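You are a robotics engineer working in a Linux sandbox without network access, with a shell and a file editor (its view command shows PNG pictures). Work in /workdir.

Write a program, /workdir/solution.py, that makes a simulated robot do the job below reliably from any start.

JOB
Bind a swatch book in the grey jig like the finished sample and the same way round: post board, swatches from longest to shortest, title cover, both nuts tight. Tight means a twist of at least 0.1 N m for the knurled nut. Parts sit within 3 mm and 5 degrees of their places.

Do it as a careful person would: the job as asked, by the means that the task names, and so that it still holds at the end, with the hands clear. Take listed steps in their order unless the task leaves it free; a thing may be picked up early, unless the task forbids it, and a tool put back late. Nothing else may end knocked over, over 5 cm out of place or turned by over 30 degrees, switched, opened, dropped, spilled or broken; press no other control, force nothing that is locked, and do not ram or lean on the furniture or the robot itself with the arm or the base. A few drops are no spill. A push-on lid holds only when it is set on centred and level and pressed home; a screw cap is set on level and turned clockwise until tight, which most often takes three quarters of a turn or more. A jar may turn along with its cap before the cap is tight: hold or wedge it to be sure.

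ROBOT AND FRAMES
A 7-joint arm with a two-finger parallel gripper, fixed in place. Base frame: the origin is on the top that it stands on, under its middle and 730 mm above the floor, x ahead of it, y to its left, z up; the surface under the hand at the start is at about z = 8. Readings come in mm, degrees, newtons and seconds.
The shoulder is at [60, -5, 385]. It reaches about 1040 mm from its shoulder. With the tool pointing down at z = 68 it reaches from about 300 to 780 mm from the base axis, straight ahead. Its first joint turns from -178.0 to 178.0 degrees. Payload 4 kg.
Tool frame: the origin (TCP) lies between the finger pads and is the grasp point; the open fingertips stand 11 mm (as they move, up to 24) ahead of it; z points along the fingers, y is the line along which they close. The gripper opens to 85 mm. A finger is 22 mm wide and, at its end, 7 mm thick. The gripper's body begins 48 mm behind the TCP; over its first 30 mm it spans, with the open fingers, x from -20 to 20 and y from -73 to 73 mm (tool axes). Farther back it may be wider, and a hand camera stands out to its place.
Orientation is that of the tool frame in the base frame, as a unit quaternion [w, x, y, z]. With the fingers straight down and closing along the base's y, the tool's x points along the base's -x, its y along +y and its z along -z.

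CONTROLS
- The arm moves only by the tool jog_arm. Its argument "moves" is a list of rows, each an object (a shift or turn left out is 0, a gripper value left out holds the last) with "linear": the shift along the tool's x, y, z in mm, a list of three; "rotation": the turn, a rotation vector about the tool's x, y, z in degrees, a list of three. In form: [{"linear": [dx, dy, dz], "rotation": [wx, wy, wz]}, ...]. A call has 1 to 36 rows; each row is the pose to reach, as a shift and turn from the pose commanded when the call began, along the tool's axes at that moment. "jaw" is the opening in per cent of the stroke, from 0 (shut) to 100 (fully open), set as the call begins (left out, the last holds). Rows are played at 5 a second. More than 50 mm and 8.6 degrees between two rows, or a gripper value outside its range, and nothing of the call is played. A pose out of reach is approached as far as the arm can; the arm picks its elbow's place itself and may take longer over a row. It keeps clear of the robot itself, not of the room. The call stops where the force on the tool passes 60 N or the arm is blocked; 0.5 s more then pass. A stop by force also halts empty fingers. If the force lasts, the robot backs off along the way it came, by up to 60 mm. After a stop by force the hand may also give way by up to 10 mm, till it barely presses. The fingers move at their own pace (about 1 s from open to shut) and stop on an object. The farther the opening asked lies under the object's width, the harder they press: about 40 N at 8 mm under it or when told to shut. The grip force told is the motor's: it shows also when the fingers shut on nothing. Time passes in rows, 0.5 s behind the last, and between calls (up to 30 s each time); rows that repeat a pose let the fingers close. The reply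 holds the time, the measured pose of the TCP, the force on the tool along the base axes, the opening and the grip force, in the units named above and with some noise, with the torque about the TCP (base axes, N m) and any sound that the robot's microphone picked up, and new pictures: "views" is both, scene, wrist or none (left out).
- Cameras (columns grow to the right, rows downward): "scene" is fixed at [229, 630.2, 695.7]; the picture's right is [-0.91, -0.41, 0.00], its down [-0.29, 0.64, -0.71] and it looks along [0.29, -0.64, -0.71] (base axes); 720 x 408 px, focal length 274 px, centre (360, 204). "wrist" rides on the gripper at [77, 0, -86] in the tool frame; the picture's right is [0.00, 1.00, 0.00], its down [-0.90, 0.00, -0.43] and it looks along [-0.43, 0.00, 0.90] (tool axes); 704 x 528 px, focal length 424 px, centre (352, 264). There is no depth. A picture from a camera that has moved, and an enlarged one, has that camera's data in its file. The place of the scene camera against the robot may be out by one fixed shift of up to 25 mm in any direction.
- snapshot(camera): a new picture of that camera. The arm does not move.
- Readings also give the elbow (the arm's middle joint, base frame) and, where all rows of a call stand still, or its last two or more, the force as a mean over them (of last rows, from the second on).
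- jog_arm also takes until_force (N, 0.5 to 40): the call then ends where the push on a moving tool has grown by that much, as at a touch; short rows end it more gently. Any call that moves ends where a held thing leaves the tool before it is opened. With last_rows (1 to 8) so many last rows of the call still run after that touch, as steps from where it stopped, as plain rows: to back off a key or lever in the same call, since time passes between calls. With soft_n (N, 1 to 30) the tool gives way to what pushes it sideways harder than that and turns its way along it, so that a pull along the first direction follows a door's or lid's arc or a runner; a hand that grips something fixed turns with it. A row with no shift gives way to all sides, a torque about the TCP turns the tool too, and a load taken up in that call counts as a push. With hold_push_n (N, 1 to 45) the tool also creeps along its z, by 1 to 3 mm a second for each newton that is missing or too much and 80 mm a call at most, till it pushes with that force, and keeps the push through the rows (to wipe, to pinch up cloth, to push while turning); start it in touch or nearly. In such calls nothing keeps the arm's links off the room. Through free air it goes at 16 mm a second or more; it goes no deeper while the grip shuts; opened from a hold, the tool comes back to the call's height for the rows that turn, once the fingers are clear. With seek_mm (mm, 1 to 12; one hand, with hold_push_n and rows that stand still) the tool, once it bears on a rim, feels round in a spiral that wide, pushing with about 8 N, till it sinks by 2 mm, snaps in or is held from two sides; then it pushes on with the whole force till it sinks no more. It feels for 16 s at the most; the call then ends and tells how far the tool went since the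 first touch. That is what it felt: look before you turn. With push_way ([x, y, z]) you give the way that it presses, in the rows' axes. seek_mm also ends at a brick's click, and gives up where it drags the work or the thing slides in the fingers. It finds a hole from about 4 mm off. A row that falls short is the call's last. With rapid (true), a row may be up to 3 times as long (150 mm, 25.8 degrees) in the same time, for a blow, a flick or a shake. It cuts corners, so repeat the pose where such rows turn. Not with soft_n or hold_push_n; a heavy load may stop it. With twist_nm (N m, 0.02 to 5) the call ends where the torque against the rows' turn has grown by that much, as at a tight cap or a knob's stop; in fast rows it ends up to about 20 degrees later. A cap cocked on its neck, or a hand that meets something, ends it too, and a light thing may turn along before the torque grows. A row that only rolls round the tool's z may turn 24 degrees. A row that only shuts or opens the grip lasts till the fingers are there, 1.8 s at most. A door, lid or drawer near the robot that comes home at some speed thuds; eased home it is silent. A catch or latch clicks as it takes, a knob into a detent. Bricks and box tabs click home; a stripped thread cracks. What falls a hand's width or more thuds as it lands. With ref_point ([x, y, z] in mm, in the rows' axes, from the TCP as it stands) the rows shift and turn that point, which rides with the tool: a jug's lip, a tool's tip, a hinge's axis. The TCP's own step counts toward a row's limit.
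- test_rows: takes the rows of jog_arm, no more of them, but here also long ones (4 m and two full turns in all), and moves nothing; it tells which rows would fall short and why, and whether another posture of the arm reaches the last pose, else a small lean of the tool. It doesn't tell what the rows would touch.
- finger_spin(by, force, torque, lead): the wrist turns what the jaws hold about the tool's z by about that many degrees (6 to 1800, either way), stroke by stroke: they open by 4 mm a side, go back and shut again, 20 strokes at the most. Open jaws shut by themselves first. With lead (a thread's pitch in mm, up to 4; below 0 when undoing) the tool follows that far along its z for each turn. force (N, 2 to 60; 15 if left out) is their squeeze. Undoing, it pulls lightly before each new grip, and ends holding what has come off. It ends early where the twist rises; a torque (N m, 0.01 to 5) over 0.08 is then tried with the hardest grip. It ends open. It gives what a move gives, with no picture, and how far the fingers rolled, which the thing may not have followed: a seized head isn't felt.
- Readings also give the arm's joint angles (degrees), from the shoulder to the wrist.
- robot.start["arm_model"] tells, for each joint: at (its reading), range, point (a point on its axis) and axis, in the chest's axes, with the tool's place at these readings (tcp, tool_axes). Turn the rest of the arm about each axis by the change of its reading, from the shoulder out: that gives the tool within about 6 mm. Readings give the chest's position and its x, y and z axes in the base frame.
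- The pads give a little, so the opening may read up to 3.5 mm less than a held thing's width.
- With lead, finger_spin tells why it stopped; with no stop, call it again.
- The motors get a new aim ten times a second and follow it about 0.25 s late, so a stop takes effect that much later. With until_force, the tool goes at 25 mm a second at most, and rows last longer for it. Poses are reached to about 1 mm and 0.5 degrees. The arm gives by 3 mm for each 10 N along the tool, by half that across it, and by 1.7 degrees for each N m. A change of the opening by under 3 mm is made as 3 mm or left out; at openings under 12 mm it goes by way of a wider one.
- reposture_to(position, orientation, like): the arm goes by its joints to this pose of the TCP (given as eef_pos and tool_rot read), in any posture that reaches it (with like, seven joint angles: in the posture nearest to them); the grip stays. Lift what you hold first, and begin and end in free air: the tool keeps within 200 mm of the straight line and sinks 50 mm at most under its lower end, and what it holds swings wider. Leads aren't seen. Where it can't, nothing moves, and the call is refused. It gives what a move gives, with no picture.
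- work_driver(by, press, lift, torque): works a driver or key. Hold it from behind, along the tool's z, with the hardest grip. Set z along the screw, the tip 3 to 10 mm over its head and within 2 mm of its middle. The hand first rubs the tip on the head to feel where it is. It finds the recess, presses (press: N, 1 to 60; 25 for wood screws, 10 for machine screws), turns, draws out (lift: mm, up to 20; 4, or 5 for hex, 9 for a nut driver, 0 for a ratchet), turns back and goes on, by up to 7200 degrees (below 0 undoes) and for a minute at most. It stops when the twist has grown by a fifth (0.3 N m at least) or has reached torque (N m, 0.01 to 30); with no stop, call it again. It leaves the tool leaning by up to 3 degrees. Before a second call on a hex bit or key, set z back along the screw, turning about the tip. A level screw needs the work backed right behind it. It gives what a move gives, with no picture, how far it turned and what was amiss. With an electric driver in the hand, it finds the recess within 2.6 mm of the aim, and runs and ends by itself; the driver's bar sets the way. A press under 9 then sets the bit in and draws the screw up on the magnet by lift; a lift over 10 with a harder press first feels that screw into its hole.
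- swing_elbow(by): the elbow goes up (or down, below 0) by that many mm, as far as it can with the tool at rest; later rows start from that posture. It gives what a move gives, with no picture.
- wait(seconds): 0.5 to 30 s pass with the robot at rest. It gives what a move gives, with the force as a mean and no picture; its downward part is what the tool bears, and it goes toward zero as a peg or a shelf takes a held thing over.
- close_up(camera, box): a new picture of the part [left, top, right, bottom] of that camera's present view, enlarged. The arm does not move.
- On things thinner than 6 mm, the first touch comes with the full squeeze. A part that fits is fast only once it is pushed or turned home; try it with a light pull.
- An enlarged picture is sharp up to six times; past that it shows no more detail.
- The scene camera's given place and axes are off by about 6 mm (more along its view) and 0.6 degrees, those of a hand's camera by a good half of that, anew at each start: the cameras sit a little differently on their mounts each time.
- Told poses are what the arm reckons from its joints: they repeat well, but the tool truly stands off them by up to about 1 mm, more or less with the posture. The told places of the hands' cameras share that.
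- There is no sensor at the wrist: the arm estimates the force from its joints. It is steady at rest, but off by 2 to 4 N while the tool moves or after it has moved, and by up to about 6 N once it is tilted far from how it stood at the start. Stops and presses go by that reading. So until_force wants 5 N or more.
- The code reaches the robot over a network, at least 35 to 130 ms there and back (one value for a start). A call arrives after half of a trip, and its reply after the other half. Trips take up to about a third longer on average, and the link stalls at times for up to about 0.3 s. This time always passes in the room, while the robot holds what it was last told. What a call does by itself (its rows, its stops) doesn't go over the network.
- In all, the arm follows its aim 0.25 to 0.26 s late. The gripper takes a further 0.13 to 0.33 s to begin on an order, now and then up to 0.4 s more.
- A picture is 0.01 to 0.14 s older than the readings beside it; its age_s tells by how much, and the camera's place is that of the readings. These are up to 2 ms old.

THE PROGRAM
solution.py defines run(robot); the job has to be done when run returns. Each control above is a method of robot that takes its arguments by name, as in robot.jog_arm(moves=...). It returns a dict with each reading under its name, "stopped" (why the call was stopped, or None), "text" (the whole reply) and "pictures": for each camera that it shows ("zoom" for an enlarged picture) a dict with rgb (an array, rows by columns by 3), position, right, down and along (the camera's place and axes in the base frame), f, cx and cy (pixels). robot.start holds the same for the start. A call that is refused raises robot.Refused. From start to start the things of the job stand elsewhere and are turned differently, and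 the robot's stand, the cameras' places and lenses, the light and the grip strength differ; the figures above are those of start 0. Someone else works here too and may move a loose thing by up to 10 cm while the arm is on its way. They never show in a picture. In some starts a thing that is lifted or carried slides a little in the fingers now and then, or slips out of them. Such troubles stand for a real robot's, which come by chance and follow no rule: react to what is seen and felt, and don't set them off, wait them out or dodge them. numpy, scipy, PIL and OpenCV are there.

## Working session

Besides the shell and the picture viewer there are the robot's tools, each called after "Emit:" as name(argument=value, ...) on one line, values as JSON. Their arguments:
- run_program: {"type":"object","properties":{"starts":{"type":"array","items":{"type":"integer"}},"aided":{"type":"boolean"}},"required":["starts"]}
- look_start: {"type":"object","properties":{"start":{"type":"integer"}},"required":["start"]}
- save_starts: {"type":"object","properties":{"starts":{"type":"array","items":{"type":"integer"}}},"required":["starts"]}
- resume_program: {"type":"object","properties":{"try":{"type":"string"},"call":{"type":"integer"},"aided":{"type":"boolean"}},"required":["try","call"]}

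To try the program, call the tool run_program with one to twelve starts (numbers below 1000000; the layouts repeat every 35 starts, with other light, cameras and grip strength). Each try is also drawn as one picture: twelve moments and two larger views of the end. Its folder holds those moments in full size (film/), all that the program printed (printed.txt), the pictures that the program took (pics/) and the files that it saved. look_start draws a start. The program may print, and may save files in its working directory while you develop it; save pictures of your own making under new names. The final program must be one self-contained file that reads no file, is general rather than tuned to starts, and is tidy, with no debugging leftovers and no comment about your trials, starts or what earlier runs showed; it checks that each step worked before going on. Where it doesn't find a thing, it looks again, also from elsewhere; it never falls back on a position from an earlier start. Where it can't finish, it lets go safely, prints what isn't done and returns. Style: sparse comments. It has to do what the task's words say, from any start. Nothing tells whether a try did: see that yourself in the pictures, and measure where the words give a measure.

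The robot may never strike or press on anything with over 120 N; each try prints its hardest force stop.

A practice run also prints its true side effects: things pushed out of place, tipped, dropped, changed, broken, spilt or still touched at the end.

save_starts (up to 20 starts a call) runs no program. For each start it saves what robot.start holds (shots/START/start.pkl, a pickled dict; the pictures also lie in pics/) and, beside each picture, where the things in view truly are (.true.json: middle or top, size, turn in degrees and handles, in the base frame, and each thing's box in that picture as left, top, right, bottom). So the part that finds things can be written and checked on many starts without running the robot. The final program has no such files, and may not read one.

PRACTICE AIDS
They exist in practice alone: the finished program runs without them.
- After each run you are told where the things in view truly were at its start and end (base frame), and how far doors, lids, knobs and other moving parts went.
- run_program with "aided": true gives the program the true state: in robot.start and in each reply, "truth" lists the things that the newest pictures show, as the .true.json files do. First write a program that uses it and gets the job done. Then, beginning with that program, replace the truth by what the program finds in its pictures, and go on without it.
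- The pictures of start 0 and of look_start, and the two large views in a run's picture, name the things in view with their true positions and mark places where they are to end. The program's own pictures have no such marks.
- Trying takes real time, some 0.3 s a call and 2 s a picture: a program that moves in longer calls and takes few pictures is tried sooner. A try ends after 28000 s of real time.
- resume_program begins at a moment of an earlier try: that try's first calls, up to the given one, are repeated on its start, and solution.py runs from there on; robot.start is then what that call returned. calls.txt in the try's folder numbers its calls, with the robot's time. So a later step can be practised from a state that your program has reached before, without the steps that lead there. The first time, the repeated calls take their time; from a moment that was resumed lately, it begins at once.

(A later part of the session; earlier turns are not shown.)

```bash
cd /workdir; cat src/d_find.py
```

```text
# ---------------------------------------------------------------- finding things

FAIR = 0.45
GOOD = 0.7


class Plan:
    """A view laid out flat in square cells at the level z, to try a pattern at every place."""

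    def __init__(self, view, centre, radius, z, cell, border, solids=()):
        self.view, self.cell, self.z = view, cell, z
        self.border = int(border / cell) + 2
        coarse = grid(*[c + np.linspace(-radius, radius, 41) for c in centre[:2]], [z])
        coarse = coarse[view.shows(coarse) & (norm(coarse - view.eye, axis=1) < 3 * (view.eye[2] - z))]
        coarse = coarse if len(coarse) else np.array([centre])
        margin = self.border * cell + radius / 20
        axes = [np.arange(low - margin, high + margin + cell, cell)
                for low, high in zip(coarse.min(0)[:2], coarse.max(0)[:2])]
        self.places = grid(*axes, [0]).reshape(len(axes[0]), len(axes[1]), 3)
        self.blur = max(0.3, 0.35 * cell * view.focal / norm(view.eye - (*centre[:2], z)) - 0.2)
        self.shown = self.lay(view.clear_of(solids), z) > 0.99

    def lay(self, image, z):
        return self.view.sample(cv2.GaussianBlur(image, (0, 0), self.blur), self.view.project(self.places + z * UP))

    def layer(self, image, z=None, unseen=0.45):
        return np.where(self.shown, self.lay(image, self.z if z is None else z), np.float32(unseen))

    def edge_layers(self):
        """Evidence of an edge for each of twelve directions of its normal."""
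        signal = self.lay(self.view.signal, self.z)
        dx, dy = (cv2.Sobel(signal, cv2.CV_32F, *order, scale=0.25) for order in ((0, 1), (1, 0)))
        xx, yy, xy = (dx * dx).sum(2), (dy * dy).sum(2), (dx * dy).sum(2)
        power = xx + yy + 1e-3
        strength = power / (power + max(9.0, 3 * self.view.noise) ** 2)
        strength *= (power / cv2.dilate(power, np.ones((3, 3)))) ** 0.15
        sound = cv2.erode(self.shown.astype(np.uint8), np.ones((3, 3))) > 0
        layers = []
        for angle in np.radians(np.arange(12) * 15.0):
            c, s = float(np.cos(angle)), float(np.sin(angle))
            share = (c * c * xx + s * s * yy + 2 * c * s * xy) / power
            layers.append(np.where(sound, strength * share ** 6, np.float32(0.4)))
        return layers

    def at(self, layer, point=(0, 0)):
        i, j = (self.border + int(round(p / self.cell)) for p in point[:2])
        rows, columns = np.array(layer.shape[:2]) - 2 * self.border
        return layer[i:i + rows, j:j + columns]

    def mean(self, layer, points):
        return sum(self.at(layer, p) for p in points) / np.float32(len(points))

    def best(self, score_at, yaws, count, least, spacing=12.0):
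        """The best places as (x, y, yaw, score)."""
        top = chosen = None
        for yaw in yaws:
            score = score_at(yaw)
            if top is None:
                top, chosen = score, np.full(score.shape, float(yaw))
            else:
                chosen[score > top] = yaw
                top = np.maximum(top, score)
        places, found = self.at(self.places)[..., :2], []
        while len(found) < count and top.max() > least:
            index = np.unravel_index(top.argmax(), top.shape)
            found.append((*places[index], chosen[index], float(top[index])))
            top[norm(places - places[index], axis=2) < spacing] = 0
        return found


def outlines(view, name, size, centre, radius, z, solids, slack=0):
    """Places where the view shows a rectangle of that size in the named thing's colour."""
    half = np.array(size) / 2
    plan = Plan(view, centre, radius, z, 2.0, norm(half), solids)
    edges = [cv2.dilate(layer, np.ones((1 + 2 * slack,) * 2)) for layer in plan.edge_layers()]
    colour = plan.layer(cv2.blur(likeness(view.colours, name), (3, 3)))
    sides = [(grid([s * half[0]], np.linspace(-0.85, 0.85, 7) * half[1], [0]), 0) for s in (1, -1)]
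    sides += [(grid(np.linspace(-0.92, 0.92, 11) * half[0], [s * half[1]], [0]), 90) for s in (1, -1)]
    inside = grid(np.linspace(-0.85, 0.85, 6) * half[0], np.linspace(-0.75, 0.75, 3) * half[1], [0])

    def score_at(yaw):
        R = turn("z", yaw).T
        score = plan.mean(colour, inside @ R) ** 2
        for points, normal in sides:
            score *= 0.1 + plan.mean(edges[int(round((yaw + normal) / 15)) % 12], points @ R)
        return score

    return plan.best(score_at, np.arange(0, 180, 3), 4, 0.012)


def share(views, name, points, solids=()):
    """How well the colour at these points suits the thing named."""
    values = [v.sample(likeness(v.colours, name), v.project(points))[v.shows(points, solids)] for v in views]
    return float(np.concatenate(values).sum() / (sum(map(len, values)) + 1))


# How far a fitted pose may stray, as firmness of its shifts and turns.
LYING = firmness((20, 20, 1.5), (0.5, 0.3, 10))
ASKEW = firmness((20, 20, 6.0), (8, 5, 10))
GRIPPED = firmness((3, 0.3, 0.8), (0.2, 1.0, 0.3))
SLID = firmness((20, 2, 6), (4, 15, 4))


class PlateFit(Fit):
    def __init__(self, name, guess, views, prior, error, solids=(), face_down=False):
        super().__init__((BACKS if face_down else SHAPES)[name], guess, views, prior, error, solids)
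        length, thickness = PLATES[name]
        self.face_down = face_down
        self.quality = 0.0
        if min(self.count("left", "right"), self.count("head", "tail"), self.count("hole", "post")) >= 10:
            sides = [self.score(tag) if self.count(tag) > 8 else 0.45 for tag in ("head", "tail", "left", "right")]
            face = grid(np.linspace(HEAD - length + 5, HEAD - 5, 12), [-24, -21, -9, 24], [thickness])
            colour = share(views, name, apply(self.pose, face), solids)
            self.quality = np.prod(np.array(sides) + 0.05) ** 0.25 * np.sqrt((self.score("hole", "post") + 0.05) * colour)
        if self.quality > 0.3: note("plate", name, "BACK" * int(face_down), show(self.pose), round(self.quality, 2), [round(self.score(t), 2) for t in ("head", "tail", "left", "right", "hole", "post")], round(colour, 2))  #D


def refit_plate(name, guess, view, firm, loose, solids=(), face_down=False):
    """Fits a plate near guess, and lets it stray farther only where that fits clearly better."""
    best = PlateFit(name, guess, [view], firm, 1.5, solids, face_down)
    for error in (2.0, 5.0, 9.0):
        if best.quality < 0.8:
            fit = PlateFit(name, guess, [view], loose, error, solids, face_down)
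            best = fit if fit.quality > max(best.quality + 0.06, 0.55) else best
    return best


def untitled(view, T):
    """Whether the cover at T is seen to be blank where its title should be."""
    points = apply(T, grid(range(-35, 36), range(-2, 22), [PLATES[COVER][1]]))
    light = view.sample(view.signal[..., 0], view.project(points[view.shows(points)]))
    say("title", len(light), len(light) and np.percentile(light, (20, 90)))  #D
    return len(light) > 500 and np.percentile(light, 90) + 20 < 1.45 * (np.percentile(light, 20) + 20)


def find_plate(name, views, centre, radius, solids, askew=False, z=REST_TOP, roll=0.0, either_way=False):
    """The best fit of a plate, sought in the first view and fitted to all, or None."""
    length, thickness = PLATES[name]
    middle = frame((length / 2 - HEAD, 0, 0))
    about = inv(middle) @ flat(0, 0, 0, 180) @ middle
    # A plate's shape fits onto a longer one's face far better than the other way round.
    rivals = {other: 0.85 if PLATES[other][0] > length else 1 for other in SWATCHES if abs(PLATES[other][0] - length) == 10}
    prior = ASKEW if askew else LYING
    best = None
    size = (length, WIDTH * np.cos(np.radians(roll)))
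    found = outlines(views[0], name, size, centre, radius, z + thickness, solids, 2 * askew)
    for guess in [frame((x, y, z), turn("z", yaw) @ turn("x", a)) for x, y, yaw, _ in found for a in {roll, -roll}]:
        T = Fit(SHAPES[name], guess @ middle, views, prior, 5.0 if askew else 2.5, solids).pose
        for face_down, guess in product((False, True)[:1 + either_way], (T, T @ about)):
            fit = PlateFit(name, guess, views, prior, 2.0, solids, face_down)
            if fit.quality > (best.quality if best else FAIR) + 0.1 * face_down and all(
                    PlateFit(other, fit.pose, views, prior, 2.0, solids, face_down).quality < most * fit.quality
                    for other, most in rivals.items()):
                best = fit
        if best and best.quality > GOOD:
            break
    return best


class JigFit(Fit):
    def __init__(self, guess, views, solids, error):
        super().__init__(JIG, levelled(guess, 0), views, firmness((20, 20, 0.7), (0.15, 0.1, 10)), error, solids)
        self.quality = np.sqrt(self.score("plate") * self.score("stop")) * (self.count("stop") > 30)


def refit_jig(guess, views, solids):
    """The jig's edges lie close together, so a fit may settle a few mm off: it is begun from several places."""
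    shifts = [(x, 0, 0) for x in (0, -3, 3, -6, 6, -9, 9)] + [(0, y, 0) for y in (-4, 4, -8, 8)]
    return max((JigFit(guess @ frame(shift), views, solids, 1.5) for shift in shifts), key=lambda fit: fit.quality)


def find_jig(views, centre, radius, solids):
    best, pose = 0.42, None
    for view in views:
        for x, y, yaw, _ in outlines(view, "jig", (196, 79), centre, radius, JIG_TOP, solids):
            fit = refit_jig(JigFit(flat(x, y, 0, yaw), views, solids, 3.0).pose, views, solids)
            note("jig", show(fit.pose), round(_, 3), round(fit.score("plate"), 2), round(fit.score("stop"), 2))  #D
            if fit.quality > best and fit.count("stop") > 100 and abs(fit.pose[2, 3]) < 2.5:
                best, pose = fit.quality, fit.pose
            if best > 0.6:
                return pose
    return pose


def find_sample(views, centre, radius):
    """Finds the sample by the row of coloured swatch ends behind its cover."""
    view = views[0]
    plan = Plan(view, centre, radius, SAMPLE_BASE + 20, 2.5, 125)
    stripes = []
    for name in (*SWATCHES, COVER):
        length, thickness = PLATES[name]
        along = [-40, -15, 15, 40] if name == COVER else [HEAD - length + 3, HEAD - length + 7]
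        layer = plan.layer(likeness(view.colours, name), SAMPLE_BASE + LEVEL[name] + thickness, 0.3)
        stripes.append((layer, grid(along, [-21, 0, 21], [0])))

    def score_at(yaw):
        R = turn("z", yaw).T
        return np.prod([0.15 + plan.mean(layer, points @ R) for layer, points in stripes], 0) ** (1 / len(stripes))

    for x, y, yaw, _ in plan.best(score_at, np.arange(0, 360, 6), 1, 0.55):
        fit = Fit(BOOKS[COVER], flat(x, y, SAMPLE_BASE, yaw), views, firmness((8, 8, 1), (0.2, 0.2, 6)), 4.0)
        note("sample", show(fit.pose), round(_, 2), round(fit.score(), 2))  #D
        return fit.pose
    return None


def find_ledge(views, centre, beyond):
    """Boxes for the longest raised straight edge that lies outside the points given, as of a sill."""
    rays, eyes = [], []
    for view in views:
        lines = cv2.createLineSegmentDetector().detect(np.clip(view.signal[..., 0], 0, 255).astype(np.uint8))[0]
        for ends in [] if lines is None else lines.reshape(-1, 2, 2):
            ray = np.c_[(ends - view.centre) / view.focal, (1, 1)] @ view.pose[:3, :3].T
            if norm(ends[0] - ends[1]) > 60 and ray[:, 2].max() < -0.3 and view.sample(view.room, ends.mean(0)) > 2:
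                rays.append(ray / ray[:, 2:])
                eyes.append(view.eye)
    rays, eyes = np.reshape(rays, (-1, 2, 3)), np.reshape(eyes, (-1, 1, 3))
    best, solids = 600.0, []
    for z in np.arange(12.0, 120.0, 2.0):
        ends = (eyes + rays * (z - eyes[..., 2:]) - centre)[..., :2]
        lengths = norm(ends[:, 1] - ends[:, 0], axis=1)
        for a, b in ends[lengths > 150]:
            normal = unit(b - a)[::-1] * (1, -1)
            normal *= np.sign(normal @ a)
            weights = lengths * np.clip(1 - (abs((ends - a) @ normal).max(1) / 3) ** 2, 0, 1)
            if (weights.sum() > best and normal @ a < 450 and np.ptp(eyes[weights > 0], axis=0).max() > 50
                    and ((beyond - centre)[:, :2] @ normal).max() < normal @ a):
                T = flat(*(centre[:2] + a), 0, np.degrees(np.arctan2(normal[1], normal[0])))
                best = weights.sum()
                solids = [(T, (-1, -2e3, z - 2), (500, 2e3, z + 40)), (T, (90, -2e3, 0), (500, 2e3, 900))]
    return solids


UPRIGHT = firmness((6, 6, 0.6), 0.1)
ON_SIDE = firmness((0.6, 6, 6), (12, 0.1, 0.1))
PROPPED = firmness((0.8, 6, 6), (12, 8, 0.1))
LEANING = firmness(6, (15, 15, 0.1))


def axis_yaw(nut):
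    return np.degrees(np.arctan2(nut[1, 2], nut[0, 2]))


def knurling(view, T):
    """How clearly the side of a nut at T shows ridges along its axis, from 0 to 1."""
    eye = apply(inv(T), view.eye)
    arc = ring(NUT_R, 90)
    arc = arc[(int(np.degrees(np.arctan2(eye[1], eye[0])) / 4) + np.arange(-13, 14)) % 90]
    light = view.sample(view.signal[..., 0], view.project(apply(T, arc[:, None] + grid([0], [0], range(-3, 4)))))
    across, along = (abs(np.diff(light, axis=k)).mean() for k in (0, 1))
    return float(ramp(across / (along + 1), 0.7, 1.8))


def facing(view, T):
    """How squarely the upper face of a nut at T looks at the camera, from -1 to 1."""
    return unit(apply(inv(T), view.eye))[2]


def plain(view, T):
    """Whether the upper face of a nut at T would be of one colour, as lettering is not."""
    face = np.vstack([ring(radius, 24) for radius in (5.3, 6.6, 7.9)]) + NUT_H / 2 * UP
    colours = view.sample(view.signal, view.project(apply(T, face)))
    usual = np.median(colours, 0)
    return np.percentile(norm(colours - usual, axis=1), 75) < 0.19 * (usual[0] + 20)


class NutFit(Fit):
    def __init__(self, guess, views, prior, error, solids=()):
        super().__init__(NUT, guess, views, prior, error, solids)
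        square, signs = facing(views[0], self.pose), [0.0]
        if abs(square) > 0.25 and self.count("hole") >= 10:
            face = apply(self.pose, ring(6.5, 16) + np.sign(square) * NUT_H / 2 * UP)
            signs.append(np.sqrt(self.score("hole")) * (0.85 + 0.15 * share(views, "brass", face, solids)))
        if abs(square) < 0.55 and self.count("post") >= 10:
            brass = ramp(share(views, "brass", apply(self.pose, ring(7.0, 24)), solids), 0.0, 0.5)
            signs.append(np.sqrt(self.score("post")) * brass * (0.4 + 0.6 * knurling(views[0], self.pose)))
        self.quality = np.sqrt(self.score("rim")) * max(signs) * (self.count("rim") >= 16)
        if self.quality > 0.4: note("nut", show(self.pose), round(self.quality, 2), round(self.score("rim"), 2), np.round(signs, 2))  #D


def refit_nut(guess, view, firm, loose, solids=()):
    best = NutFit(guess, [view], firm, 1.5, solids)
    for error in (1.5, 3.0, 5.0):
        if best.quality < 0.85:
            fit = NutFit(guess, [view], loose, error, solids)
            best = fit if fit.quality > max(best.quality + 0.06, FAIR) and apart(guess, fit.pose)[0] < 15 else best
    return best


def refit_loose_nut(guess, view, solids=()):
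    if tilt_of(guess) < 70:
        return refit_nut(guess, view, UPRIGHT, LEANING, solids)
    # A fit may lock onto a ridge, and the nut may have rolled or be propped up.
    best = max((NutFit(guess @ frame((0, y, 0)), [view], ON_SIDE, 1.5, solids) for y in (0, -2, 2, -4, 4, -7, 7)),
               key=lambda fit: fit.quality)
    if best.quality < 0.8:
        lying = frame(guess[:3, 3] + UP, turn("z", axis_yaw(guess)))
        propped = max((NutFit(lying @ frame((0, y, 0), turn("y", tilt)), [view], PROPPED, 1.5, solids)
                       for y, tilt in grid([0, -3, 3], [60, 75, 105, 120])), key=lambda fit: fit.quality)
        best = propped if propped.quality > max(best.quality + 0.1, GOOD) else best
    return best


def find_nuts(view, centre, radius, solids, level=0.0, leaning=False):
    """Fits of the nuts that lie face up at that level."""
    plan = Plan(view, centre, radius, level + NUT_H, 1.0, 16, solids)
    edges = [cv2.dilate(layer, np.ones((1 + 2 * leaning,) * 2)) for layer in plan.edge_layers()]
    light = plan.layer(view.colours[2], unseen=0.0)
    brass = plan.layer(cv2.dilate(likeness(view.colours, "brass"), np.ones((3, 3))), unseen=0.0)

    def round_edge(size):
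        return sum(plan.at(edges[k % 12], p) for k, p in enumerate(ring(size, 24))) / 24

    def score_at(_):
        face = plan.mean(light, ring(6.5, 12))
        darker = ramp((face - plan.mean(light, ring(1.2, 4))) / (face + 0.02), 0.0, 0.3)
        tint = np.maximum(plan.mean(brass, ring(6.5, 12)), 0.7 * ramp(face, 0.85, 1.0))
        return round_edge(NUT_R) * round_edge(HOLE_R + 0.3) ** 0.5 * darker ** 0.5 * tint

    found = []
    for x, y, _, _ in plan.best(score_at, [0], 6, 0.2):
        leans = [turn("z", yaw) @ turn("y", 25) for yaw in range(0, 360, 60)] if leaning else [np.eye(3)]
        fits = [NutFit(frame((x, y, level + NUT_H), R) @ frame(-NUT_H / 2 * UP), [view],
                       LEANING if leaning else UPRIGHT, 1.5, solids) for R in leans]
        found.append(max(fits, key=lambda fit: fit.quality))
    return [fit for fit in found if (fit.quality > 0.65 and plain(view, fit.pose) if leaning else fit.quality > 0.55)]


def find_tipped_nuts(view, centre, radius, solids, level=0.0):
    """Fits of the nuts that lie on their side at that level."""
    plan = Plan(view, centre, radius, level + NUT_R, 1.5, 20, solids)
    brass = likeness(view.colours, "brass")
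    light = view.signal[..., 0]
    ridged = ramp(cv2.blur(abs(light - cv2.GaussianBlur(light, (0, 0), 1.5)), (5, 5)), 2.0, 7.0)
    brass, ridged = plan.layer(brass, unseen=0.0), plan.layer(ridged, unseen=0.0)
    inside = np.vstack([ring(2.0, 4), ring(5.0, 10)])

    def score_at(_):
        return plan.mean(brass, inside) * plan.mean(ridged, inside) * (1 - 0.8 * plan.mean(brass, ring(17, 16)))

    found = []
    for x, y, _, _ in plan.best(score_at, [0], 5, 0.2, 16.0):
        fits = [NutFit(frame((x, y, level + NUT_R), turn("z", yaw) @ turn("y", 90)), [view], ON_SIDE, 2.5, solids)
                for yaw in range(0, 180, 15)]
        found.append(refit_loose_nut(max(fits, key=lambda fit: fit.quality).pose, view, solids))
    return [fit for fit in found if fit.quality > GOOD]
```

```bash
cd /workdir; cat dev/ev.sh; echo; grep -n "" runs/024_start21/log.txt | grep -n -i "spin\|TROUBLE\|screwed" | cut -c1-330 | head -80
```

```text
#!/bin/bash
# ev.sh run from to : compact event view between call numbers
awk -v a=$2 -v b=$3 '/^[0-9]+ /{n=$1} n>=a && n<=b' /workdir/runs/$1/log.txt | grep -v "^    plate\|^    nut\|^    jig\|^    sample\|TEXT stopped\|TRUTH ('\(slat\|second\|finished\)" | sed -e "s/jog_arm {'moves': /{/; s/ M \[[^]]*\]//; s/'views': 'wrist'/V/; s/; the commanded pose.*//; s/the force on the tool changed by as much as was asked/force/; s/ q \[[^]]*\]//; s/ t [0-9.]* / /; s/'until_force'/uf/; s/'jaw'/jaw/; s/^ *TRUTH/  T/; s/\.0\([],)]\)/\1/g; s/  */ /g; s/, 'push_way[^]]*\]//" | grep -v "${4:-XXXX}" | cut -c1-150

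166:166:## TROUBLE ('post board',) the arm stopped: INJECTED the held thing left the tool
298:298:## TROUBLE ('blue swatch',) the arm stopped: INJECTED the held thing left the tool
377:377:## TROUBLE ('green swatch',) the arm stopped: INJECTED the held thing left the tool
458:458:## TROUBLE ('yellow swatch',) the arm stopped: INJECTED the held thing left the tool
811:811:248 finger_spin {'by': 1800, 'force': 15, 'torque': 0.2, 'lead': 1.0} t 518.6 [601.1, 25.1, 75.6] F [0.2, 0.9, 0.9] M [-0.07, 0.17, -0.11] w 30.4 0.1 q [27, 61, 44, 88, -51, 52, -162] 
813:813:249 finger_spin {'by': 1800, 'force': 15, 'torque': 0.2, 'lead': 1.0} t 590.2 [600.6, 24.9, 73.7] F [-1.1, 0.6, 0.1] M [0.03, -0.19, -0.16] w 29.6 0.0 q [28, 62, 46, 89, -53, 52, -162] 
815:815:250 finger_spin {'by': 1800, 'force': 15, 'torque': 0.2, 'lead': 1.0} t 670.6 [599.7, 25.2, 73.5] F [-0.1, -0.1, 1.5] M [0.34, -0.21, -0.16] w 29.9 0.1 q [27, 62, 44, 88, -51, 51, -162] 
817:817:251 finger_spin {'by': 1800, 'force': 15, 'torque': 0.2, 'lead': 1.0} t 738.3 [599.9, 25.1, 73.5] F [1.6, 0.0, 1.9] M [0.12, 0.14, -0.13] w 30.7 0.1 q [28, 62, 46, 88, -52, 52, -162] 
819:819:252 finger_spin {'by': 1800, 'force': 15, 'torque': 0.2, 'lead': 1.0} t 798.6 [600.0, 24.9, 73.5] F [-0.5, -0.6, 1.0] M [0.18, 0.0, -0.13] w 30.7 0.1 q [27, 62, 44, 88, -51, 52, -161] 
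845:845:## screwed [-0.13 -0.42  0.23  0.03  0.09 -0.  ] 0.91
849:849:262 finger_spin {'by': 1800, 'force': 15, 'torque': 0.2, 'lead': 1.0} t 889.1 [601.1, 25.6, 71.1] F [-0.8, -0.2, 2.7] M [0.21, -0.13, -0.21] w 30.7 0.0 q [26, 62, 44, 87, -50, 53, -162] 
851:851:263 finger_spin {'by': 1800, 'force': 15, 'torque': 0.2, 'lead': 1.0} t 952.6 [602.6, 24.4, 71.2] F [-0.1, 0.1, 0.4] M [0.07, -0.18, -0.06] w 29.6 0.1 q [27, 63, 44, 86, -51, 53, -161] 
872:872:## screwed [-0.13 -0.5  -0.45 -0.07  0.04  0.  ] 0.83
876:876:273 finger_spin {'by': -1800, 'force': 15, 'torque': 1.0, 'lead': -1.0} t 1033.0 [600.2, 25.2, 74.3] F [1.2, 0.3, 0.8] M [0.07, 0.07, -0.11] w 31.2 0.0 q [-18, 61, -36, 86, 44, 48, 119] 
878:878:274 finger_spin {'by': -1800, 'force': 15, 'torque': 1.0, 'lead': -1.0} t 1086.2 [600.6, 22.5, 84.7] F [2.4, 0.6, -0.3] M [0.0, 0.27, -0.04] w 0.0 17.4 q [-23, 64, -47, 85, 53, 54, 165] the grip shut on nothing
880:880:275 finger_spin {'by': -1800, 'force': 15, 'torque': 1.0, 'lead': -1.0} t 1088.3 [600.5, 22.6, 84.6] F [2.5, 0.5, -0.1] M [0.02, 0.29, -0.04] w 0.0 17.2 q [-23, 64, -47, 85, 53, 54, 165] the jaws are shut, and hold nothing
882:882:276 finger_spin {'by': -1800, 'force': 15, 'torque': 1.0, 'lead': -1.0} t 1090.4 [600.5, 22.6, 84.6] F [2.4, 0.7, -0.1] M [0.0, 0.28, -0.04] w 0.0 16.8 q [-23, 64, -47, 85, 53, 54, 165] the jaws are shut, and hold nothing
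884:884:277 finger_spin {'by': -1800, 'force': 15, 'torque': 1.0, 'lead': -1.0} t 1092.5 [600.5, 22.6, 84.6] F [2.4, 0.6, 0.0] M [0.01, 0.28, -0.04] w 0.0 16.9 q [-23, 64, -47, 85, 53, 54, 165] the jaws are shut, and hold nothing
886:886:## TROUBLE (0,) the nut does not come off the post
909:909:## screwed [-0.32 -0.03  0.2   0.08  0.1   0.  ] 0.9
913:913:288 finger_spin {'by': 1800, 'force': 15, 'torque': 0.2, 'lead': 1.0} t 1186.1 [600.5, 25.2, 72.0] F [-1.6, 1.4, -0.5] M [-0.17, -0.23, -0.18] w 30.7 0.0 q [27, 62, 44, 87, -51, 52, -162] 
915:915:289 finger_spin {'by': 1800, 'force': 15, 'torque': 0.2, 'lead': 1.0} t 1253.6 [600.1, 24.7, 71.8] F [0.6, 1.0, 0.7] M [0.12, -0.01, -0.06] w 30.4 0.2 q [27, 62, 44, 87, -51, 52, -161] 
939:939:## screwed [-0.16 -0.49  0.39 -0.03  0.12  0.  ] 0.92
943:943:299 finger_spin {'by': 1800, 'force': 15, 'torque': 0.2, 'lead': 1.0} t 1331.2 [601.5, 25.4, 72.8] F [0.8, 1.1, -0.4] M [0.02, 0.14, -0.16] w 30.7 0.0 q [17, 57, 26, 87, -32, 44, -90] 
945:945:300 finger_spin {'by': 1800, 'force': 15, 'torque': 0.2, 'lead': 1.0} t 1399.9 [601.3, 24.9, 73.0] F [0.8, 0.9, 1.6] M [0.03, 0.14, -0.29] w 30.4 0.0 q [27, 62, 45, 87, -51, 53, -157] 
969:969:## screwed [-0.22 -0.57  0.32 -0.02  0.08 -0.  ] 0.9
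973:973:310 finger_spin {'by': -1800, 'force': 15, 'torque': 1.0, 'lead': -1.0} t 1486.8 [602.7, 25.0, 74.0] F [-0.6, 0.6, 1.4] M [0.19, -0.01, -0.09] w 30.4 0.0 q [-22, 65, -46, 85, 53, 54, 163] 
975:975:311 finger_spin {'by': -1800, 'force': 15, 'torque': 1.0, 'lead': -1.0} t 1571.8 [601.6, 25.1, 77.6] F [0.7, 0.9, 1.4] M [-0.06, 0.15, -0.17] w 29.9 0.2 q [-21, 64, -44, 85, 51, 52, 156] 
977:977:312 finger_spin {'by': -1800, 'force': 15, 'torque': 1.0, 'lead': -1.0} t 1606.4 [604.2, 24.9, 81.9] F [1.1, 1.1, 0.8] M [-0.1, 0.12, -0.2] w 0.0 17.2 q [-14, 58, -29, 85, 35, 46, 97] the grip shut on nothing
979:979:313 finger_spin {'by': -1800, 'force': 15, 'torque': 1.0, 'lead': -1.0} t 1608.5 [604.3, 24.8, 82.1] F [1.0, 1.1, 0.7] M [-0.09, 0.11, -0.2] w 0.0 17.5 q [-14, 58, -29, 85, 35, 46, 97] the jaws are shut, and hold nothing
981:981:314 finger_spin {'by': -1800, 'force': 15, 'torque': 1.0, 'lead': -1.0} t 1610.6 [604.3, 24.8, 82.2] F [1.0, 1.0, 0.8] M [-0.08, 0.11, -0.2] w 0.0 17.1 q [-14, 58, -29, 85, 35, 46, 97] the jaws are shut, and hold nothing
983:983:## TROUBLE (0,) the nut does not come off the post
1005:1005:## screwed [ 0.3   0.04  0.21 -0.07  0.16 -0.  ] 0.9
1009:1009:322 finger_spin {'by': 1800, 'force': 15, 'torque': 0.2, 'lead': 1.0} t 1694.8 [601.0, 25.0, 71.8] F [-1.8, 2.3, 0.6] M [-0.13, -0.44, -0.1] w 30.7 0.1 q [27, 62, 44, 87, -50, 52, -161] 
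1011:1011:323 finger_spin {'by': 1800, 'force': 15, 'torque': 0.2, 'lead': 1.0} t 1722.9 [600.9, 25.8, 71.7] F [-0.9, 1.9, 1.3] M [-0.16, -0.11, 0.06] w 29.9 0.0 q [15, 56, 22, 87, -27, 42, -78] it turns too hard, or the strokes slip, at about 0.22 N m
1036:1036:## screwed [-0.49 -0.28 -0.36 -0.03  0.05 -0.  ] 0.86
1058:1058:## TROUBLE (1,) the arm stopped: INJECTED the held thing left the tool
1067:1067:## screwed [ 0.95 -1.66  1.9  -0.04 -0.03  0.  ] 0.21
1292:1292:## TROUBLE (1,) the arm stopped: INJECTED the held thing left the tool
1302:1302:## screwed [ 1.41 -1.75  6.46 -0.03 -0.   -0.  ] 0.22
1561:1561:380 finger_spin {'by': 1800, 'force': 15, 'torque': 0.2, 'lead': 1.0} t 1895.7 [538.9, 25.3, 76.5] F [0.3, 2.1, 0.2] M [-0.22, 0.15, -0.04] w 30.4 0.1 q [32, 58, 47, 102, -58, 47, -162] 
1563:1563:381 finger_spin {'by': 1800, 'force': 15, 'torque': 0.2, 'lead': 1.0} t 1967.5 [538.7, 25.6, 74.3] F [0.8, 0.9, 0.0] M [0.1, 0.23, -0.05] w 29.6 0.0 q [32, 58, 47, 102, -58, 46, -163] 
1565:1565:382 finger_spin {'by': 1800, 'force': 15, 'torque': 0.2, 'lead': 1.0} t 2038.2 [538.5, 25.2, 72.9] F [-1.1, 0.7, 1.0] M [0.09, -0.03, -0.13] w 29.9 0.1 q [24, 54, 33, 102, -44, 38, -102] the twist at the wrist rose to the torque asked for
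1589:1589:## screwed [-0.25 -0.24  0.59  0.01  0.17  0.  ] 0.91
```

```bash
cd /workdir; sed -n 805,890p runs/024_start21/log.txt | grep -v "^    nut\|TRUTH ('\(slat\|second\|finished\)" | cut -c1-420; echo ....; sed -n 1009,1014p runs/024_start21/log.txt | cut -c1-600; echo ....; sed -n 1565,1640p runs/024_start21/log.txt | grep -v "^    nut\|TRUTH ('\(slat\|second\|finished\)" | cut -c1-420
```

```text
242 jog_arm {'moves': 5, 'jaw': 39.9} t 450.1 [600.7, 24.6, 78.1] F [0.1, 0.3, 1.3] M [-0.03, -0.06, 0.12] w 34.3 0.0 q [-2, 55, -8, 86, 10, 40, -10] 
243 jog_arm {'moves': 2} t 451.1 [600.7, 24.7, 93.0] F [0.8, 2.1, 0.5] M [-0.35, 0.02, -0.12] w 34.3 0.0 q [-2, 53, -8, 86, 10, 42, -10] 
244 jog_arm {'moves': 1} t 451.9 [600.3, 24.6, 99.8] F [0.4, 1.7, 1.0] M [-0.2, -0.04, -0.15] w 34.3 0.2 q [-2, 53, -8, 86, 10, 42, -10] 
245 jog_arm {'moves': 3, 'jaw': 39.9} t 453.1 [601.5, 24.3, 100.1] F [0.7, 1.2, 0.1] M [-0.11, 0.04, -0.18] w 34.3 0.1 q [-3, 53, -9, 86, 11, 42, -8] 
246 jog_arm {'moves': 1} t 453.8 [601.8, 24.3, 91.9] F [-0.1, 1.6, 0.7] M [-0.24, -0.05, -0.14] w 34.3 0.1 q [-3, 54, -9, 86, 11, 42, -8] 
247 jog_arm {'moves': 8, 'until_force': 6.0} t 456.0 [601.7, 24.8, 78.0] F [2.0, -0.2, 1.7] M [0.09, 0.12, 0.0] w 34.3 0.0 q [-2, 55, -9, 86, 11, 40, -8] 
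248 finger_spin {'by': 1800, 'force': 15, 'torque': 0.2, 'lead': 1.0} t 518.6 [601.1, 25.1, 75.6] F [0.2, 0.9, 0.9] M [-0.07, 0.17, -0.11] w 30.4 0.1 q [27, 61, 44, 88, -51, 52, -162] 
      TEXT fingers rolled: 920.0 | strokes: 6
249 finger_spin {'by': 1800, 'force': 15, 'torque': 0.2, 'lead': 1.0} t 590.2 [600.6, 24.9, 73.7] F [-1.1, 0.6, 0.1] M [0.03, -0.19, -0.16] w 29.6 0.0 q [28, 62, 46, 89, -53, 52, -162] 
      TEXT fingers rolled: 900.0 | strokes: 6
250 finger_spin {'by': 1800, 'force': 15, 'torque': 0.2, 'lead': 1.0} t 670.6 [599.7, 25.2, 73.5] F [-0.1, -0.1, 1.5] M [0.34, -0.21, -0.16] w 29.9 0.1 q [27, 62, 44, 88, -51, 51, -162] 
      TEXT fingers rolled: 720.0 | strokes: 7
251 finger_spin {'by': 1800, 'force': 15, 'torque': 0.2, 'lead': 1.0} t 738.3 [599.9, 25.1, 73.5] F [1.6, 0.0, 1.9] M [0.12, 0.14, -0.13] w 30.7 0.1 q [28, 62, 46, 88, -52, 52, -162] 
      TEXT fingers rolled: 720.0 | strokes: 5
252 finger_spin {'by': 1800, 'force': 15, 'torque': 0.2, 'lead': 1.0} t 798.6 [600.0, 24.9, 73.5] F [-0.5, -0.6, 1.0] M [0.18, 0.0, -0.13] w 30.7 0.1 q [27, 62, 44, 88, -51, 52, -161] 
      TEXT fingers rolled: 541.0 | strokes: 6
253 jog_arm {'moves': 4, 'jaw': 39.9} t 800.0 [599.8, 24.7, 73.4] F [-0.4, 2.0, -0.3] M [-0.22, -0.03, -0.11] w 33.5 0.1 q [27, 62, 44, 88, -51, 52, -161] 
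254 jog_arm {'moves': 2} t 800.9 [599.5, 25.0, 88.2] F [-0.8, 2.2, 1.2] M [-0.14, -0.21, -0.25] w 33.5 0.1 q [28, 60, 45, 88, -50, 53, -162] 
255 jog_arm {'moves': 1} t 801.7 [599.6, 24.6, 104.7] F [-1.4, 0.1, -0.1] M [0.24, -0.27, -0.11] w 33.5 0.1 q [28, 59, 46, 88, -49, 54, -162] 
256 jog_arm {'moves': 22, 'jaw': 70.4} t 807.5 [567.8, 25.6, 110.5] F [1.3, 0.6, 1.4] M [0.03, 0.02, -0.11] w 59.5 0.0 q [9, 48, 11, 94, -14, 39, -44] 
257 jog_arm {'moves': 11, 'jaw': 70.4, 'views': 'wrist'} t 811.0 [556.4, 25.6, 111.7] F [0.5, 0.2, 0.0] M [0.0, 0.15, -0.09] w 59.5 0.2 q [2, 47, -2, 96, 3, 37, -6] 
      TRUTH ('paper swatch', (164.0, 54.0, 4.0)) ([535.0, 40.0, 13.0], 180.0, 0, [11.0, 16.0])
      TRUTH ('paper swatch', (154.0, 54.0, 4.0)) ([540.0, 40.0, 18.0], 180.0, 0, [15.0, 20.0])
      TRUTH ('paper swatch', (144.0, 54.0, 4.0)) ([545.0, 40.0, 22.0], 180.0, 0, [20.0, 24.0])
      TRUTH ('paper swatch', (134.0, 54.0, 4.0)) ([550.0, 40.0, 27.0], 180.0, 0, [24.0, 29.0])
      TRUTH ('paper swatch', (124.0, 54.0, 4.0)) ([555.0, 39.0, 31.0], 180.0, 0, [29.0, 33.0])
      TRUTH ('paper swatch', (114.0, 54.0, 4.0)) ([560.0, 40.0, 36.0], 179.0, 0, [33.0, 38.0])
      TRUTH ('paper swatch', (104.0, 54.0, 4.0)) ([565.0, 40.0, 40.0], 179.0, 0, [38.0, 42.0])
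      TRUTH ('title cover', (94.0, 54.0, 3.0)) ([570.0, 40.0, 44.0], 179.0, 0, [42.0, 45.0])
      TRUTH ('knurled nut', (20.0, 19.0, 11.0)) ([408.0, -159.0, 6.0], -46.0, 0, [0.0, 11.0])
      TRUTH ('knurled nut', (20.0, 19.0, 11.0)) ([601.0, 25.0, 51.0], 63.0, 0, [45.0, 56.0])
258 jog_arm {'moves': 5, 'jaw': 70.4, 'views': 'wrist'} t 812.9 [600.8, 24.9, 112.6] F [0.2, 1.5, -0.4] M [-0.23, -0.15, -0.1] w 59.5 0.0 q [1, 51, -2, 86, 3, 43, -5] 
## screwed [-0.13 -0.42  0.23  0.03  0.09 -0.  ] 0.91
259 jog_arm {'moves': 3, 'jaw': 39.9} t 814.3 [600.6, 24.5, 93.8] F [-0.3, -0.4, 1.3] M [0.09, -0.09, -0.11] w 33.5 0.1 q [1, 53, -3, 86, 4, 41, -3] 
260 jog_arm {'moves': 1} t 815.1 [600.6, 24.7, 85.1] F [0.1, -0.7, 2.1] M [0.12, -0.1, 0.11] w 33.5 0.1 q [1, 54, -3, 86, 4, 40, -3] 
261 jog_arm {'moves': 8, 'until_force': 6.0} t 817.3 [601.2, 24.4, 71.8] F [-1.1, 0.5, 2.1] M [0.03, -0.24, 0.09] w 33.5 0.2 q [1, 55, -3, 86, 4, 39, -3] 
262 finger_spin {'by': 1800, 'force': 15, 'torque': 0.2, 'lead': 1.0} t 889.1 [601.1, 25.6, 71.1] F [-0.8, -0.2, 2.7] M [0.21, -0.13, -0.21] w 30.7 0.0 q [26, 62, 44, 87, -50, 53, -162] 
      TEXT fingers rolled: 920.0 | strokes: 6
263 finger_spin {'by': 1800, 'force': 15, 'torque': 0.2, 'lead': 1.0} t 952.6 [602.6, 24.4, 71.2] F [-0.1, 0.1, 0.4] M [0.07, -0.18, -0.06] w 29.6 0.1 q [27, 63, 44, 86, -51, 53, -161] 
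      TEXT fingers rolled: 540.0 | strokes: 5
264 jog_arm {'moves': 4, 'jaw': 39.9} t 954.4 [602.6, 24.4, 71.2] F [-0.1, 0.1, 0.4] M [0.07, -0.17, -0.06] w 33.5 0.2 q [27, 63, 44, 86, -51, 53, -161] 
265 jog_arm {'moves': 2} t 955.4 [602.0, 25.1, 85.7] F [-0.8, 0.6, -1.1] M [-0.03, -0.33, -0.15] w 33.5 0.0 q [27, 61, 45, 87, -50, 54, -162] 
266 jog_arm {'moves': 1} t 956.2 [602.3, 24.5, 104.6] F [-0.7, 0.3, 2.5] M [0.11, -0.16, -0.01] w 33.5 0.0 q [28, 60, 46, 86, -49, 56, -162] 
267 jog_arm {'moves': 23, 'jaw': 70.4} t 961.4 [566.1, 25.3, 111.4] F [0.2, 1.4, 2.6] M [-0.14, -0.04, -0.14] w 59.5 0.1 q [9, 48, 10, 94, -11, 38, -39] 
268 jog_arm {'moves': 10, 'jaw': 70.4, 'views': 'wrist'} t 964.0 [556.3, 25.9, 112.5] F [-0.3, 0.0, 1.3] M [0.07, 0.0, -0.1] w 59.5 0.0 q [2, 47, -2, 96, 3, 37, -5] 
      TRUTH ('paper swatch', (154.0, 54.0, 4.0)) ([541.0, 40.0, 18.0], 180.0, 0, [15.0, 20.0])
      TRUTH ('paper swatch', (114.0, 54.0, 4.0)) ([561.0, 40.0, 36.0], 179.0, 0, [33.0, 38.0])
      TRUTH ('title cover', (94.0, 54.0, 3.0)) ([571.0, 40.0, 44.0], 179.0, 0, [42.0, 45.0])
      TRUTH ('knurled nut', (20.0, 19.0, 11.0)) ([601.0, 25.0, 51.0], 60.0, 0, [45.0, 56.0])
269 jog_arm {'moves': 5, 'jaw': 70.4, 'views': 'wrist'} t 965.6 [600.7, 25.3, 113.0] F [1.3, 0.3, 1.3] M [0.0, 0.12, -0.1] w 59.5 0.1 q [1, 51, -2, 86, 2, 43, -5] 
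      TRUTH ('knurled nut', (20.0, 19.0, 11.0)) ([408.0, -159.0, 6.0], -46.0, 0, [0.0, 11.0])
## screwed [-0.13 -0.5  -0.45 -0.07  0.04  0.  ] 0.83
270 jog_arm {'moves': 3, 'jaw': 39.9} t 967.1 [600.8, 25.2, 93.7] F [0.5, 0.5, -0.7] M [-0.04, 0.1, -0.24] w 33.5 0.1 q [1, 53, -3, 86, 3, 41, -2] 
271 jog_arm {'moves': 1} t 967.8 [600.6, 25.0, 85.4] F [0.4, 1.3, -0.9] M [-0.14, 0.2, -0.08] w 33.5 0.1 q [1, 54, -3, 86, 3, 40, -2] 
272 jog_arm {'moves': 8, 'until_force': 6.0} t 970.0 [601.5, 24.9, 71.2] F [1.4, 2.2, 2.0] M [-0.31, 0.27, -0.08] w 33.5 0.1 q [1, 55, -2, 86, 3, 39, -2] 
273 finger_spin {'by': -1800, 'force': 15, 'torque': 1.0, 'lead': -1.0} t 1033.0 [600.2, 25.2, 74.3] F [1.2, 0.3, 0.8] M [0.07, 0.07, -0.11] w 31.2 0.0 q [-18, 61, -36, 86, 44, 48, 119] 
      TEXT fingers rolled: -511.0 | strokes: 7
274 finger_spin {'by': -1800, 'force': 15, 'torque': 1.0, 'lead': -1.0} t 1086.2 [600.6, 22.5, 84.7] F [2.4, 0.6, -0.3] M [0.0, 0.27, -0.04] w 0.0 17.4 q [-23, 64, -47, 85, 53, 54, 165] the grip shut on nothing
      TEXT fingers rolled: -590.0 | strokes: 4 | stopped: the grip shut on nothing
275 finger_spin {'by': -1800, 'force': 15, 'torque': 1.0, 'lead': -1.0} t 1088.3 [600.5, 22.6, 84.6] F [2.5, 0.5, -0.1] M [0.02, 0.29, -0.04] w 0.0 17.2 q [-23, 64, -47, 85, 53, 54, 165] the jaws are shut, and hold nothing
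      TEXT fingers rolled: 0.0 | strokes: 0 | stopped: the jaws are shut, and hold nothing
276 finger_spin {'by': -1800, 'force': 15, 'torque': 1.0, 'lead': -1.0} t 1090.4 [600.5, 22.6, 84.6] F [2.4, 0.7, -0.1] M [0.0, 0.28, -0.04] w 0.0 16.8 q [-23, 64, -47, 85, 53, 54, 165] the jaws are shut, and hold nothing
      TEXT fingers rolled: 0.0 | strokes: 0 | stopped: the jaws are shut, and hold nothing
277 finger_spin {'by': -1800, 'force': 15, 'torque': 1.0, 'lead': -1.0} t 1092.5 [600.5, 22.6, 84.6] F [2.4, 0.6, 0.0] M [0.01, 0.28, -0.04] w 0.0 16.9 q [-23, 64, -47, 85, 53, 54, 165] the jaws are shut, and hold nothing
      TEXT fingers rolled: 0.0 | strokes: 0 | stopped: the jaws are shut, and hold nothing
## TROUBLE (0,) the nut does not come off the post
278 jog_arm {'moves': 22} t 1097.5 [601.1, 22.2, 93.2] F [-0.3, 0.3, 1.6] M [0.16, 0.02, -0.22] w 0.0 16.8 q [-5, 54, -13, 86, 17, 41, 42] 
279 jog_arm {'moves': 22} t 1102.5 [600.2, 22.0, 100.8] F [0.0, 1.9, -0.1] M [-0.2, -0.06, -0.18] w 0.0 17.1 q [16, 54, 24, 87, -27, 46, -70] 
280 jog_arm {'moves': 10} t 1105.0 [600.9, 22.6, 105.2] F [0.4, 1.4, 1.1] M [-0.16, -0.02, -0.2] w 0.0 16.8 q [24, 57, 40, 87, -43, 52, -125] 
281 jog_arm {'moves': 2} t 1106.0 [600.7, 22.8, 136.0] F [-0.4, 2.0, 1.1] M [-0.22, 0.06, -0.17] w 0.0 17.1 q [25, 54, 41, 87, -41, 55, -126] 
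....
322 finger_spin {'by': 1800, 'force': 15, 'torque': 0.2, 'lead': 1.0} t 1694.8 [601.0, 25.0, 71.8] F [-1.8, 2.3, 0.6] M [-0.13, -0.44, -0.1] w 30.7 0.1 q [27, 62, 44, 87, -50, 52, -161] 
      TEXT fingers rolled: 920.0 | strokes: 6
323 finger_spin {'by': 1800, 'force': 15, 'torque': 0.2, 'lead': 1.0} t 1722.9 [600.9, 25.8, 71.7] F [-0.9, 1.9, 1.3] M [-0.16, -0.11, 0.06] w 29.9 0.0 q [15, 56, 22, 87, -27, 42, -78] it turns too hard, or the strokes slip, at about 0.22 N m
      TEXT fingers rolled: 78.0 | strokes: 3 | stopped: it turns too hard, or the strokes slip, at about 0.22 N m
324 jog_arm {'moves': 4, 'jaw': 39.9} t 1724.3 [600.9, 25.8, 71.7] F [-1.0, 1.8, 1.4] M [-0.15, -0.13, 0.06] w 34.1 0.0 q [15, 56, 22, 87, -27, 42, -78] 
325 jog_arm {'moves': 2} t 1725.2 [600.9, 25.4, 86.9] F [-1.3, 1.6, 1.0] M [-0.16, -0.15, -0.19] w 34.1 0.0 q [16, 55, 22, 87, -26, 44, -78] 
....
382 finger_spin {'by': 1800, 'force': 15, 'torque': 0.2, 'lead': 1.0} t 2038.2 [538.5, 25.2, 72.9] F [-1.1, 0.7, 1.0] M [0.09, -0.03, -0.13] w 29.9 0.1 q [24, 54, 33, 102, -44, 38, -102] the twist at the wrist rose to the torque asked for
      TEXT fingers rolled: 457.0 | strokes: 8 | stopped: the twist at the wrist rose to the torque asked for
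383 jog_arm {'moves': 4, 'jaw': 39.9} t 2039.5 [538.5, 25.2, 72.9] F [-1.0, 0.7, 1.0] M [0.08, -0.03, -0.13] w 34.1 0.0 q [24, 54, 33, 102, -44, 38, -102] 
384 jog_arm {'moves': 2} t 2040.5 [538.3, 25.2, 88.0] F [0.2, 1.1, 0.6] M [0.04, 0.09, -0.15] w 34.1 0.0 q [25, 52, 34, 102, -43, 39, -102] 
385 jog_arm {'moves': 1} t 2041.3 [538.5, 26.0, 105.4] F [0.4, 0.5, 2.5] M [0.11, 0.14, -0.16] w 34.1 0.1 q [26, 50, 36, 101, -41, 41, -104] 
386 jog_arm {'moves': 24, 'jaw': 70.4, 'views': 'wrist'} t 2046.7 [494.9, 25.5, 112.8] F [0.6, 3.6, -0.1] M [-0.28, 0.14, -0.08] w 60.1 0.1 q [3, 42, 0, 109, 0, 29, -4] 
      TRUTH ('post board', (174.0, 54.0, 46.0)) ([530.0, 40.0, 31.0], 180.0, 0, [8.0, 54.0])
      TRUTH ('paper swatch', (164.0, 54.0, 4.0)) ([535.0, 40.0, 13.0], 180.0, 0, [11.0, 16.0])
      TRUTH ('paper swatch', (154.0, 54.0, 4.0)) ([540.0, 40.0, 18.0], 180.0, 0, [15.0, 20.0])
      TRUTH ('paper swatch', (144.0, 54.0, 4.0)) ([545.0, 40.0, 22.0], 180.0, 0, [20.0, 24.0])
      TRUTH ('paper swatch', (134.0, 54.0, 4.0)) ([550.0, 40.0, 27.0], 180.0, 0, [24.0, 29.0])
      TRUTH ('paper swatch', (124.0, 54.0, 4.0)) ([555.0, 39.0, 31.0], 180.0, 0, [29.0, 33.0])
      TRUTH ('paper swatch', (114.0, 54.0, 4.0)) ([560.0, 40.0, 36.0], 179.0, 0, [33.0, 38.0])
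      TRUTH ('paper swatch', (104.0, 54.0, 4.0)) ([564.0, 40.0, 40.0], 179.0, 0, [38.0, 42.0])
      TRUTH ('title cover', (94.0, 54.0, 3.0)) ([570.0, 40.0, 44.0], 179.0, 0, [42.0, 45.0])
      TRUTH ('knurled nut', (20.0, 19.0, 11.0)) ([539.0, 25.0, 51.0], -85.0, 0, [45.0, 56.0])
      TRUTH ('knurled nut', (20.0, 19.0, 11.0)) ([601.0, 25.0, 51.0], 61.0, 0, [45.0, 56.0])
387 jog_arm {'moves': 5, 'jaw': 70.4, 'views': 'wrist'} t 2048.4 [539.0, 25.6, 113.2] F [1.0, -0.8, -0.7] M [0.14, 0.27, -0.02] w 60.1 0.1 q [3, 45, 0, 100, 0, 35, -3] 
## screwed [-0.25 -0.24  0.59  0.01  0.17  0.  ] 0.91
388 jog_arm {'moves': 5, 'jaw': 39.9} t 2050.2 [601.0, 25.8, 94.0] F [0.0, 1.9, 0.8] M [-0.03, -0.11, -0.01] w 34.1 0.1 q [5, 53, 4, 86, -6, 42, -15] 
389 jog_arm {'moves': 1} t 2051.0 [600.8, 25.7, 86.3] F [-0.6, 1.5, 0.5] M [0.07, -0.13, -0.09] w 34.1 0.1 q [5, 53, 4, 86, -6, 41, -15] 
390 jog_arm {'moves': 8, 'until_force': 6.0} t 2053.2 [601.5, 24.8, 72.0] F [1.8, 1.4, 1.3] M [0.01, 0.26, 0.0] w 34.1 0.1 q [5, 55, 4, 86, -6, 39, -15] 
391 jog_arm {'moves': 6, 'jaw': 0.0} t 2055.6 [601.4, 24.8, 72.0] F [1.8, 1.4, 1.3] M [0.0, 0.27, 0.01] w 19.5 20.3 q [5, 55, 4, 86, -6, 39, -15] 
392 jog_arm {'moves': 17} t 2059.6 [601.1, 24.4, 71.9] F [-2.6, 0.1, 2.3] M [-0.11, -0.29, 0.1] w 20.0 20.7 q [12, 56, 17, 87, -21, 41, -53] 
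393 jog_arm {'moves': 5, 'jaw': 39.9} t 2061.7 [601.3, 24.6, 71.9] F [-1.5, 1.0, 2.5] M [-0.05, -0.26, 0.02] w 34.1 0.1 q [12, 56, 17, 87, -21, 41, -53] 
394 jog_arm {'moves': 2} t 2062.7 [601.2, 24.4, 86.8] F [-0.3, 1.5, -0.7] M [-0.05, -0.09, -0.25] w 34.1 0.0 q [12, 54, 17, 87, -21, 42, -53] 
395 jog_arm {'moves': 1} t 2063.5 [600.9, 24.2, 95.2] F [-0.2, 1.1, 1.5] M [0.0, -0.11, -0.29] w 34.1 0.0 q [13, 53, 18, 87, -21, 43, -53] 
396 jog_arm {'moves': 10, 'jaw': 39.9} t 2066.1 [539.1, 25.4, 94.8] F [0.9, -0.5, 0.2] M [0.31, 0.17, 0.08] w 34.1 0.0 q [6, 47, 4, 100, -5, 32, -15] 
397 jog_arm {'moves': 1} t 2066.9 [539.2, 25.4, 86.7] F [1.2, 1.0, 1.2] M [0.01, 0.2, 0.12] w 34.1 0.1 q [6, 48, 4, 100, -5, 32, -15] 
398 jog_arm {'moves': 8, 'until_force': 6.0} t 2069.1 [539.3, 25.4, 72.4] F [1.5, 1.2, 2.1] M [-0.08, 0.31, 0.08] w 34.1 0.1 q [5, 50, 4, 100, -6, 30, -15] 
399 jog_arm {'moves': 6, 'jaw': 0.0} t 2071.5 [539.2, 25.4, 72.4] F [1.6, 0.9, 2.3] M [-0.03, 0.32, 0.09] w 19.2 20.8 q [5, 50, 4, 100, -6, 30, -15] 
400 jog_arm {'moves': 17} t 2075.6 [538.9, 25.2, 72.3] F [-0.2, 2.0, 3.1] M [-0.16, 0.09, 0.04] w 20.0 20.8 q [13, 51, 16, 100, -23, 32, -49] 
401 jog_arm {'moves': 5, 'jaw': 39.9} t 2077.5 [538.9, 25.2, 72.3] F [-0.1, 2.0, 3.0] M [-0.14, 0.06, -0.07] w 34.1 0.1 q [13, 51, 16, 100, -23, 32, -49] 
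402 jog_arm {'moves': 2} t 2078.5 [539.0, 25.0, 87.6] F [-1.1, 0.6, 0.5] M [0.05, -0.1, -0.14] w 34.1 0.1 q [14, 49, 17, 101, -23, 34, -50] 
403 jog_arm {'moves': 3} t 2079.9 [538.8, 25.0, 188.5] F [2.0, 1.9, 0.4] M [-0.22, 0.27, -0.07] w 34.1 0.0 q [17, 38, 22, 98, -18, 47, -53] 
## real 4513
```

```bash
cd /workdir; cat build.py; ls tries 2>/dev/null | tail -3; ls runs/024_start21; cat runs/024_start21/printed.txt | tail -20; grep -h "finger_spin" runs/02[0-4]*/log.txt | sed -e 's/.*q \[[^]]*\]//' | sed -e 's/[0-9.]\+ N m/X N m/' | sort | uniq -c
```

```text
import glob,sys,re
src=''.join(open(f).read() for f in sorted(glob.glob('/workdir/src/*.py')))
if 'final' in sys.argv:
    src=''.join(l for l in src.splitlines(True) if not l.rstrip().endswith('#D'))
else:
    for f in sys.argv[1:]: src+='\n'+open(f).read()
    src+='\n'+open('/workdir/dev/debug.py').read()
compile(src,'solution.py','exec')
open('/workdir/solution.py','w').write(src.rstrip()+'\n')
print(len(src.splitlines()),'lines')
calls.txt
film
film.png
log.txt
pics
pics.pkl
printed.txt
solution.py
The swatch book is bound and both nuts are tight.
    188  
      4  it turns too hard, or the strokes slip, at about X N m
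      3  the grip shut on nothing
      5  the jaws are shut, and hold nothing
     82  the twist at the wrist rose to the torque asked for
```

```bash
cd /workdir; for r in runs/02[0-4]_*; do echo -n "$(basename $r) "; grep "'jaw': 0.0" $r/log.txt | tail -2 | sed -e 's/.* w \([0-9.]*\) \([0-9.]*\) q.*/\2/' | tr '\n' ' '; echo -n " spins: "; grep -c "finger_spin" $r/log.txt; done | column -c 200
```

```text
bash: column: command not found
```

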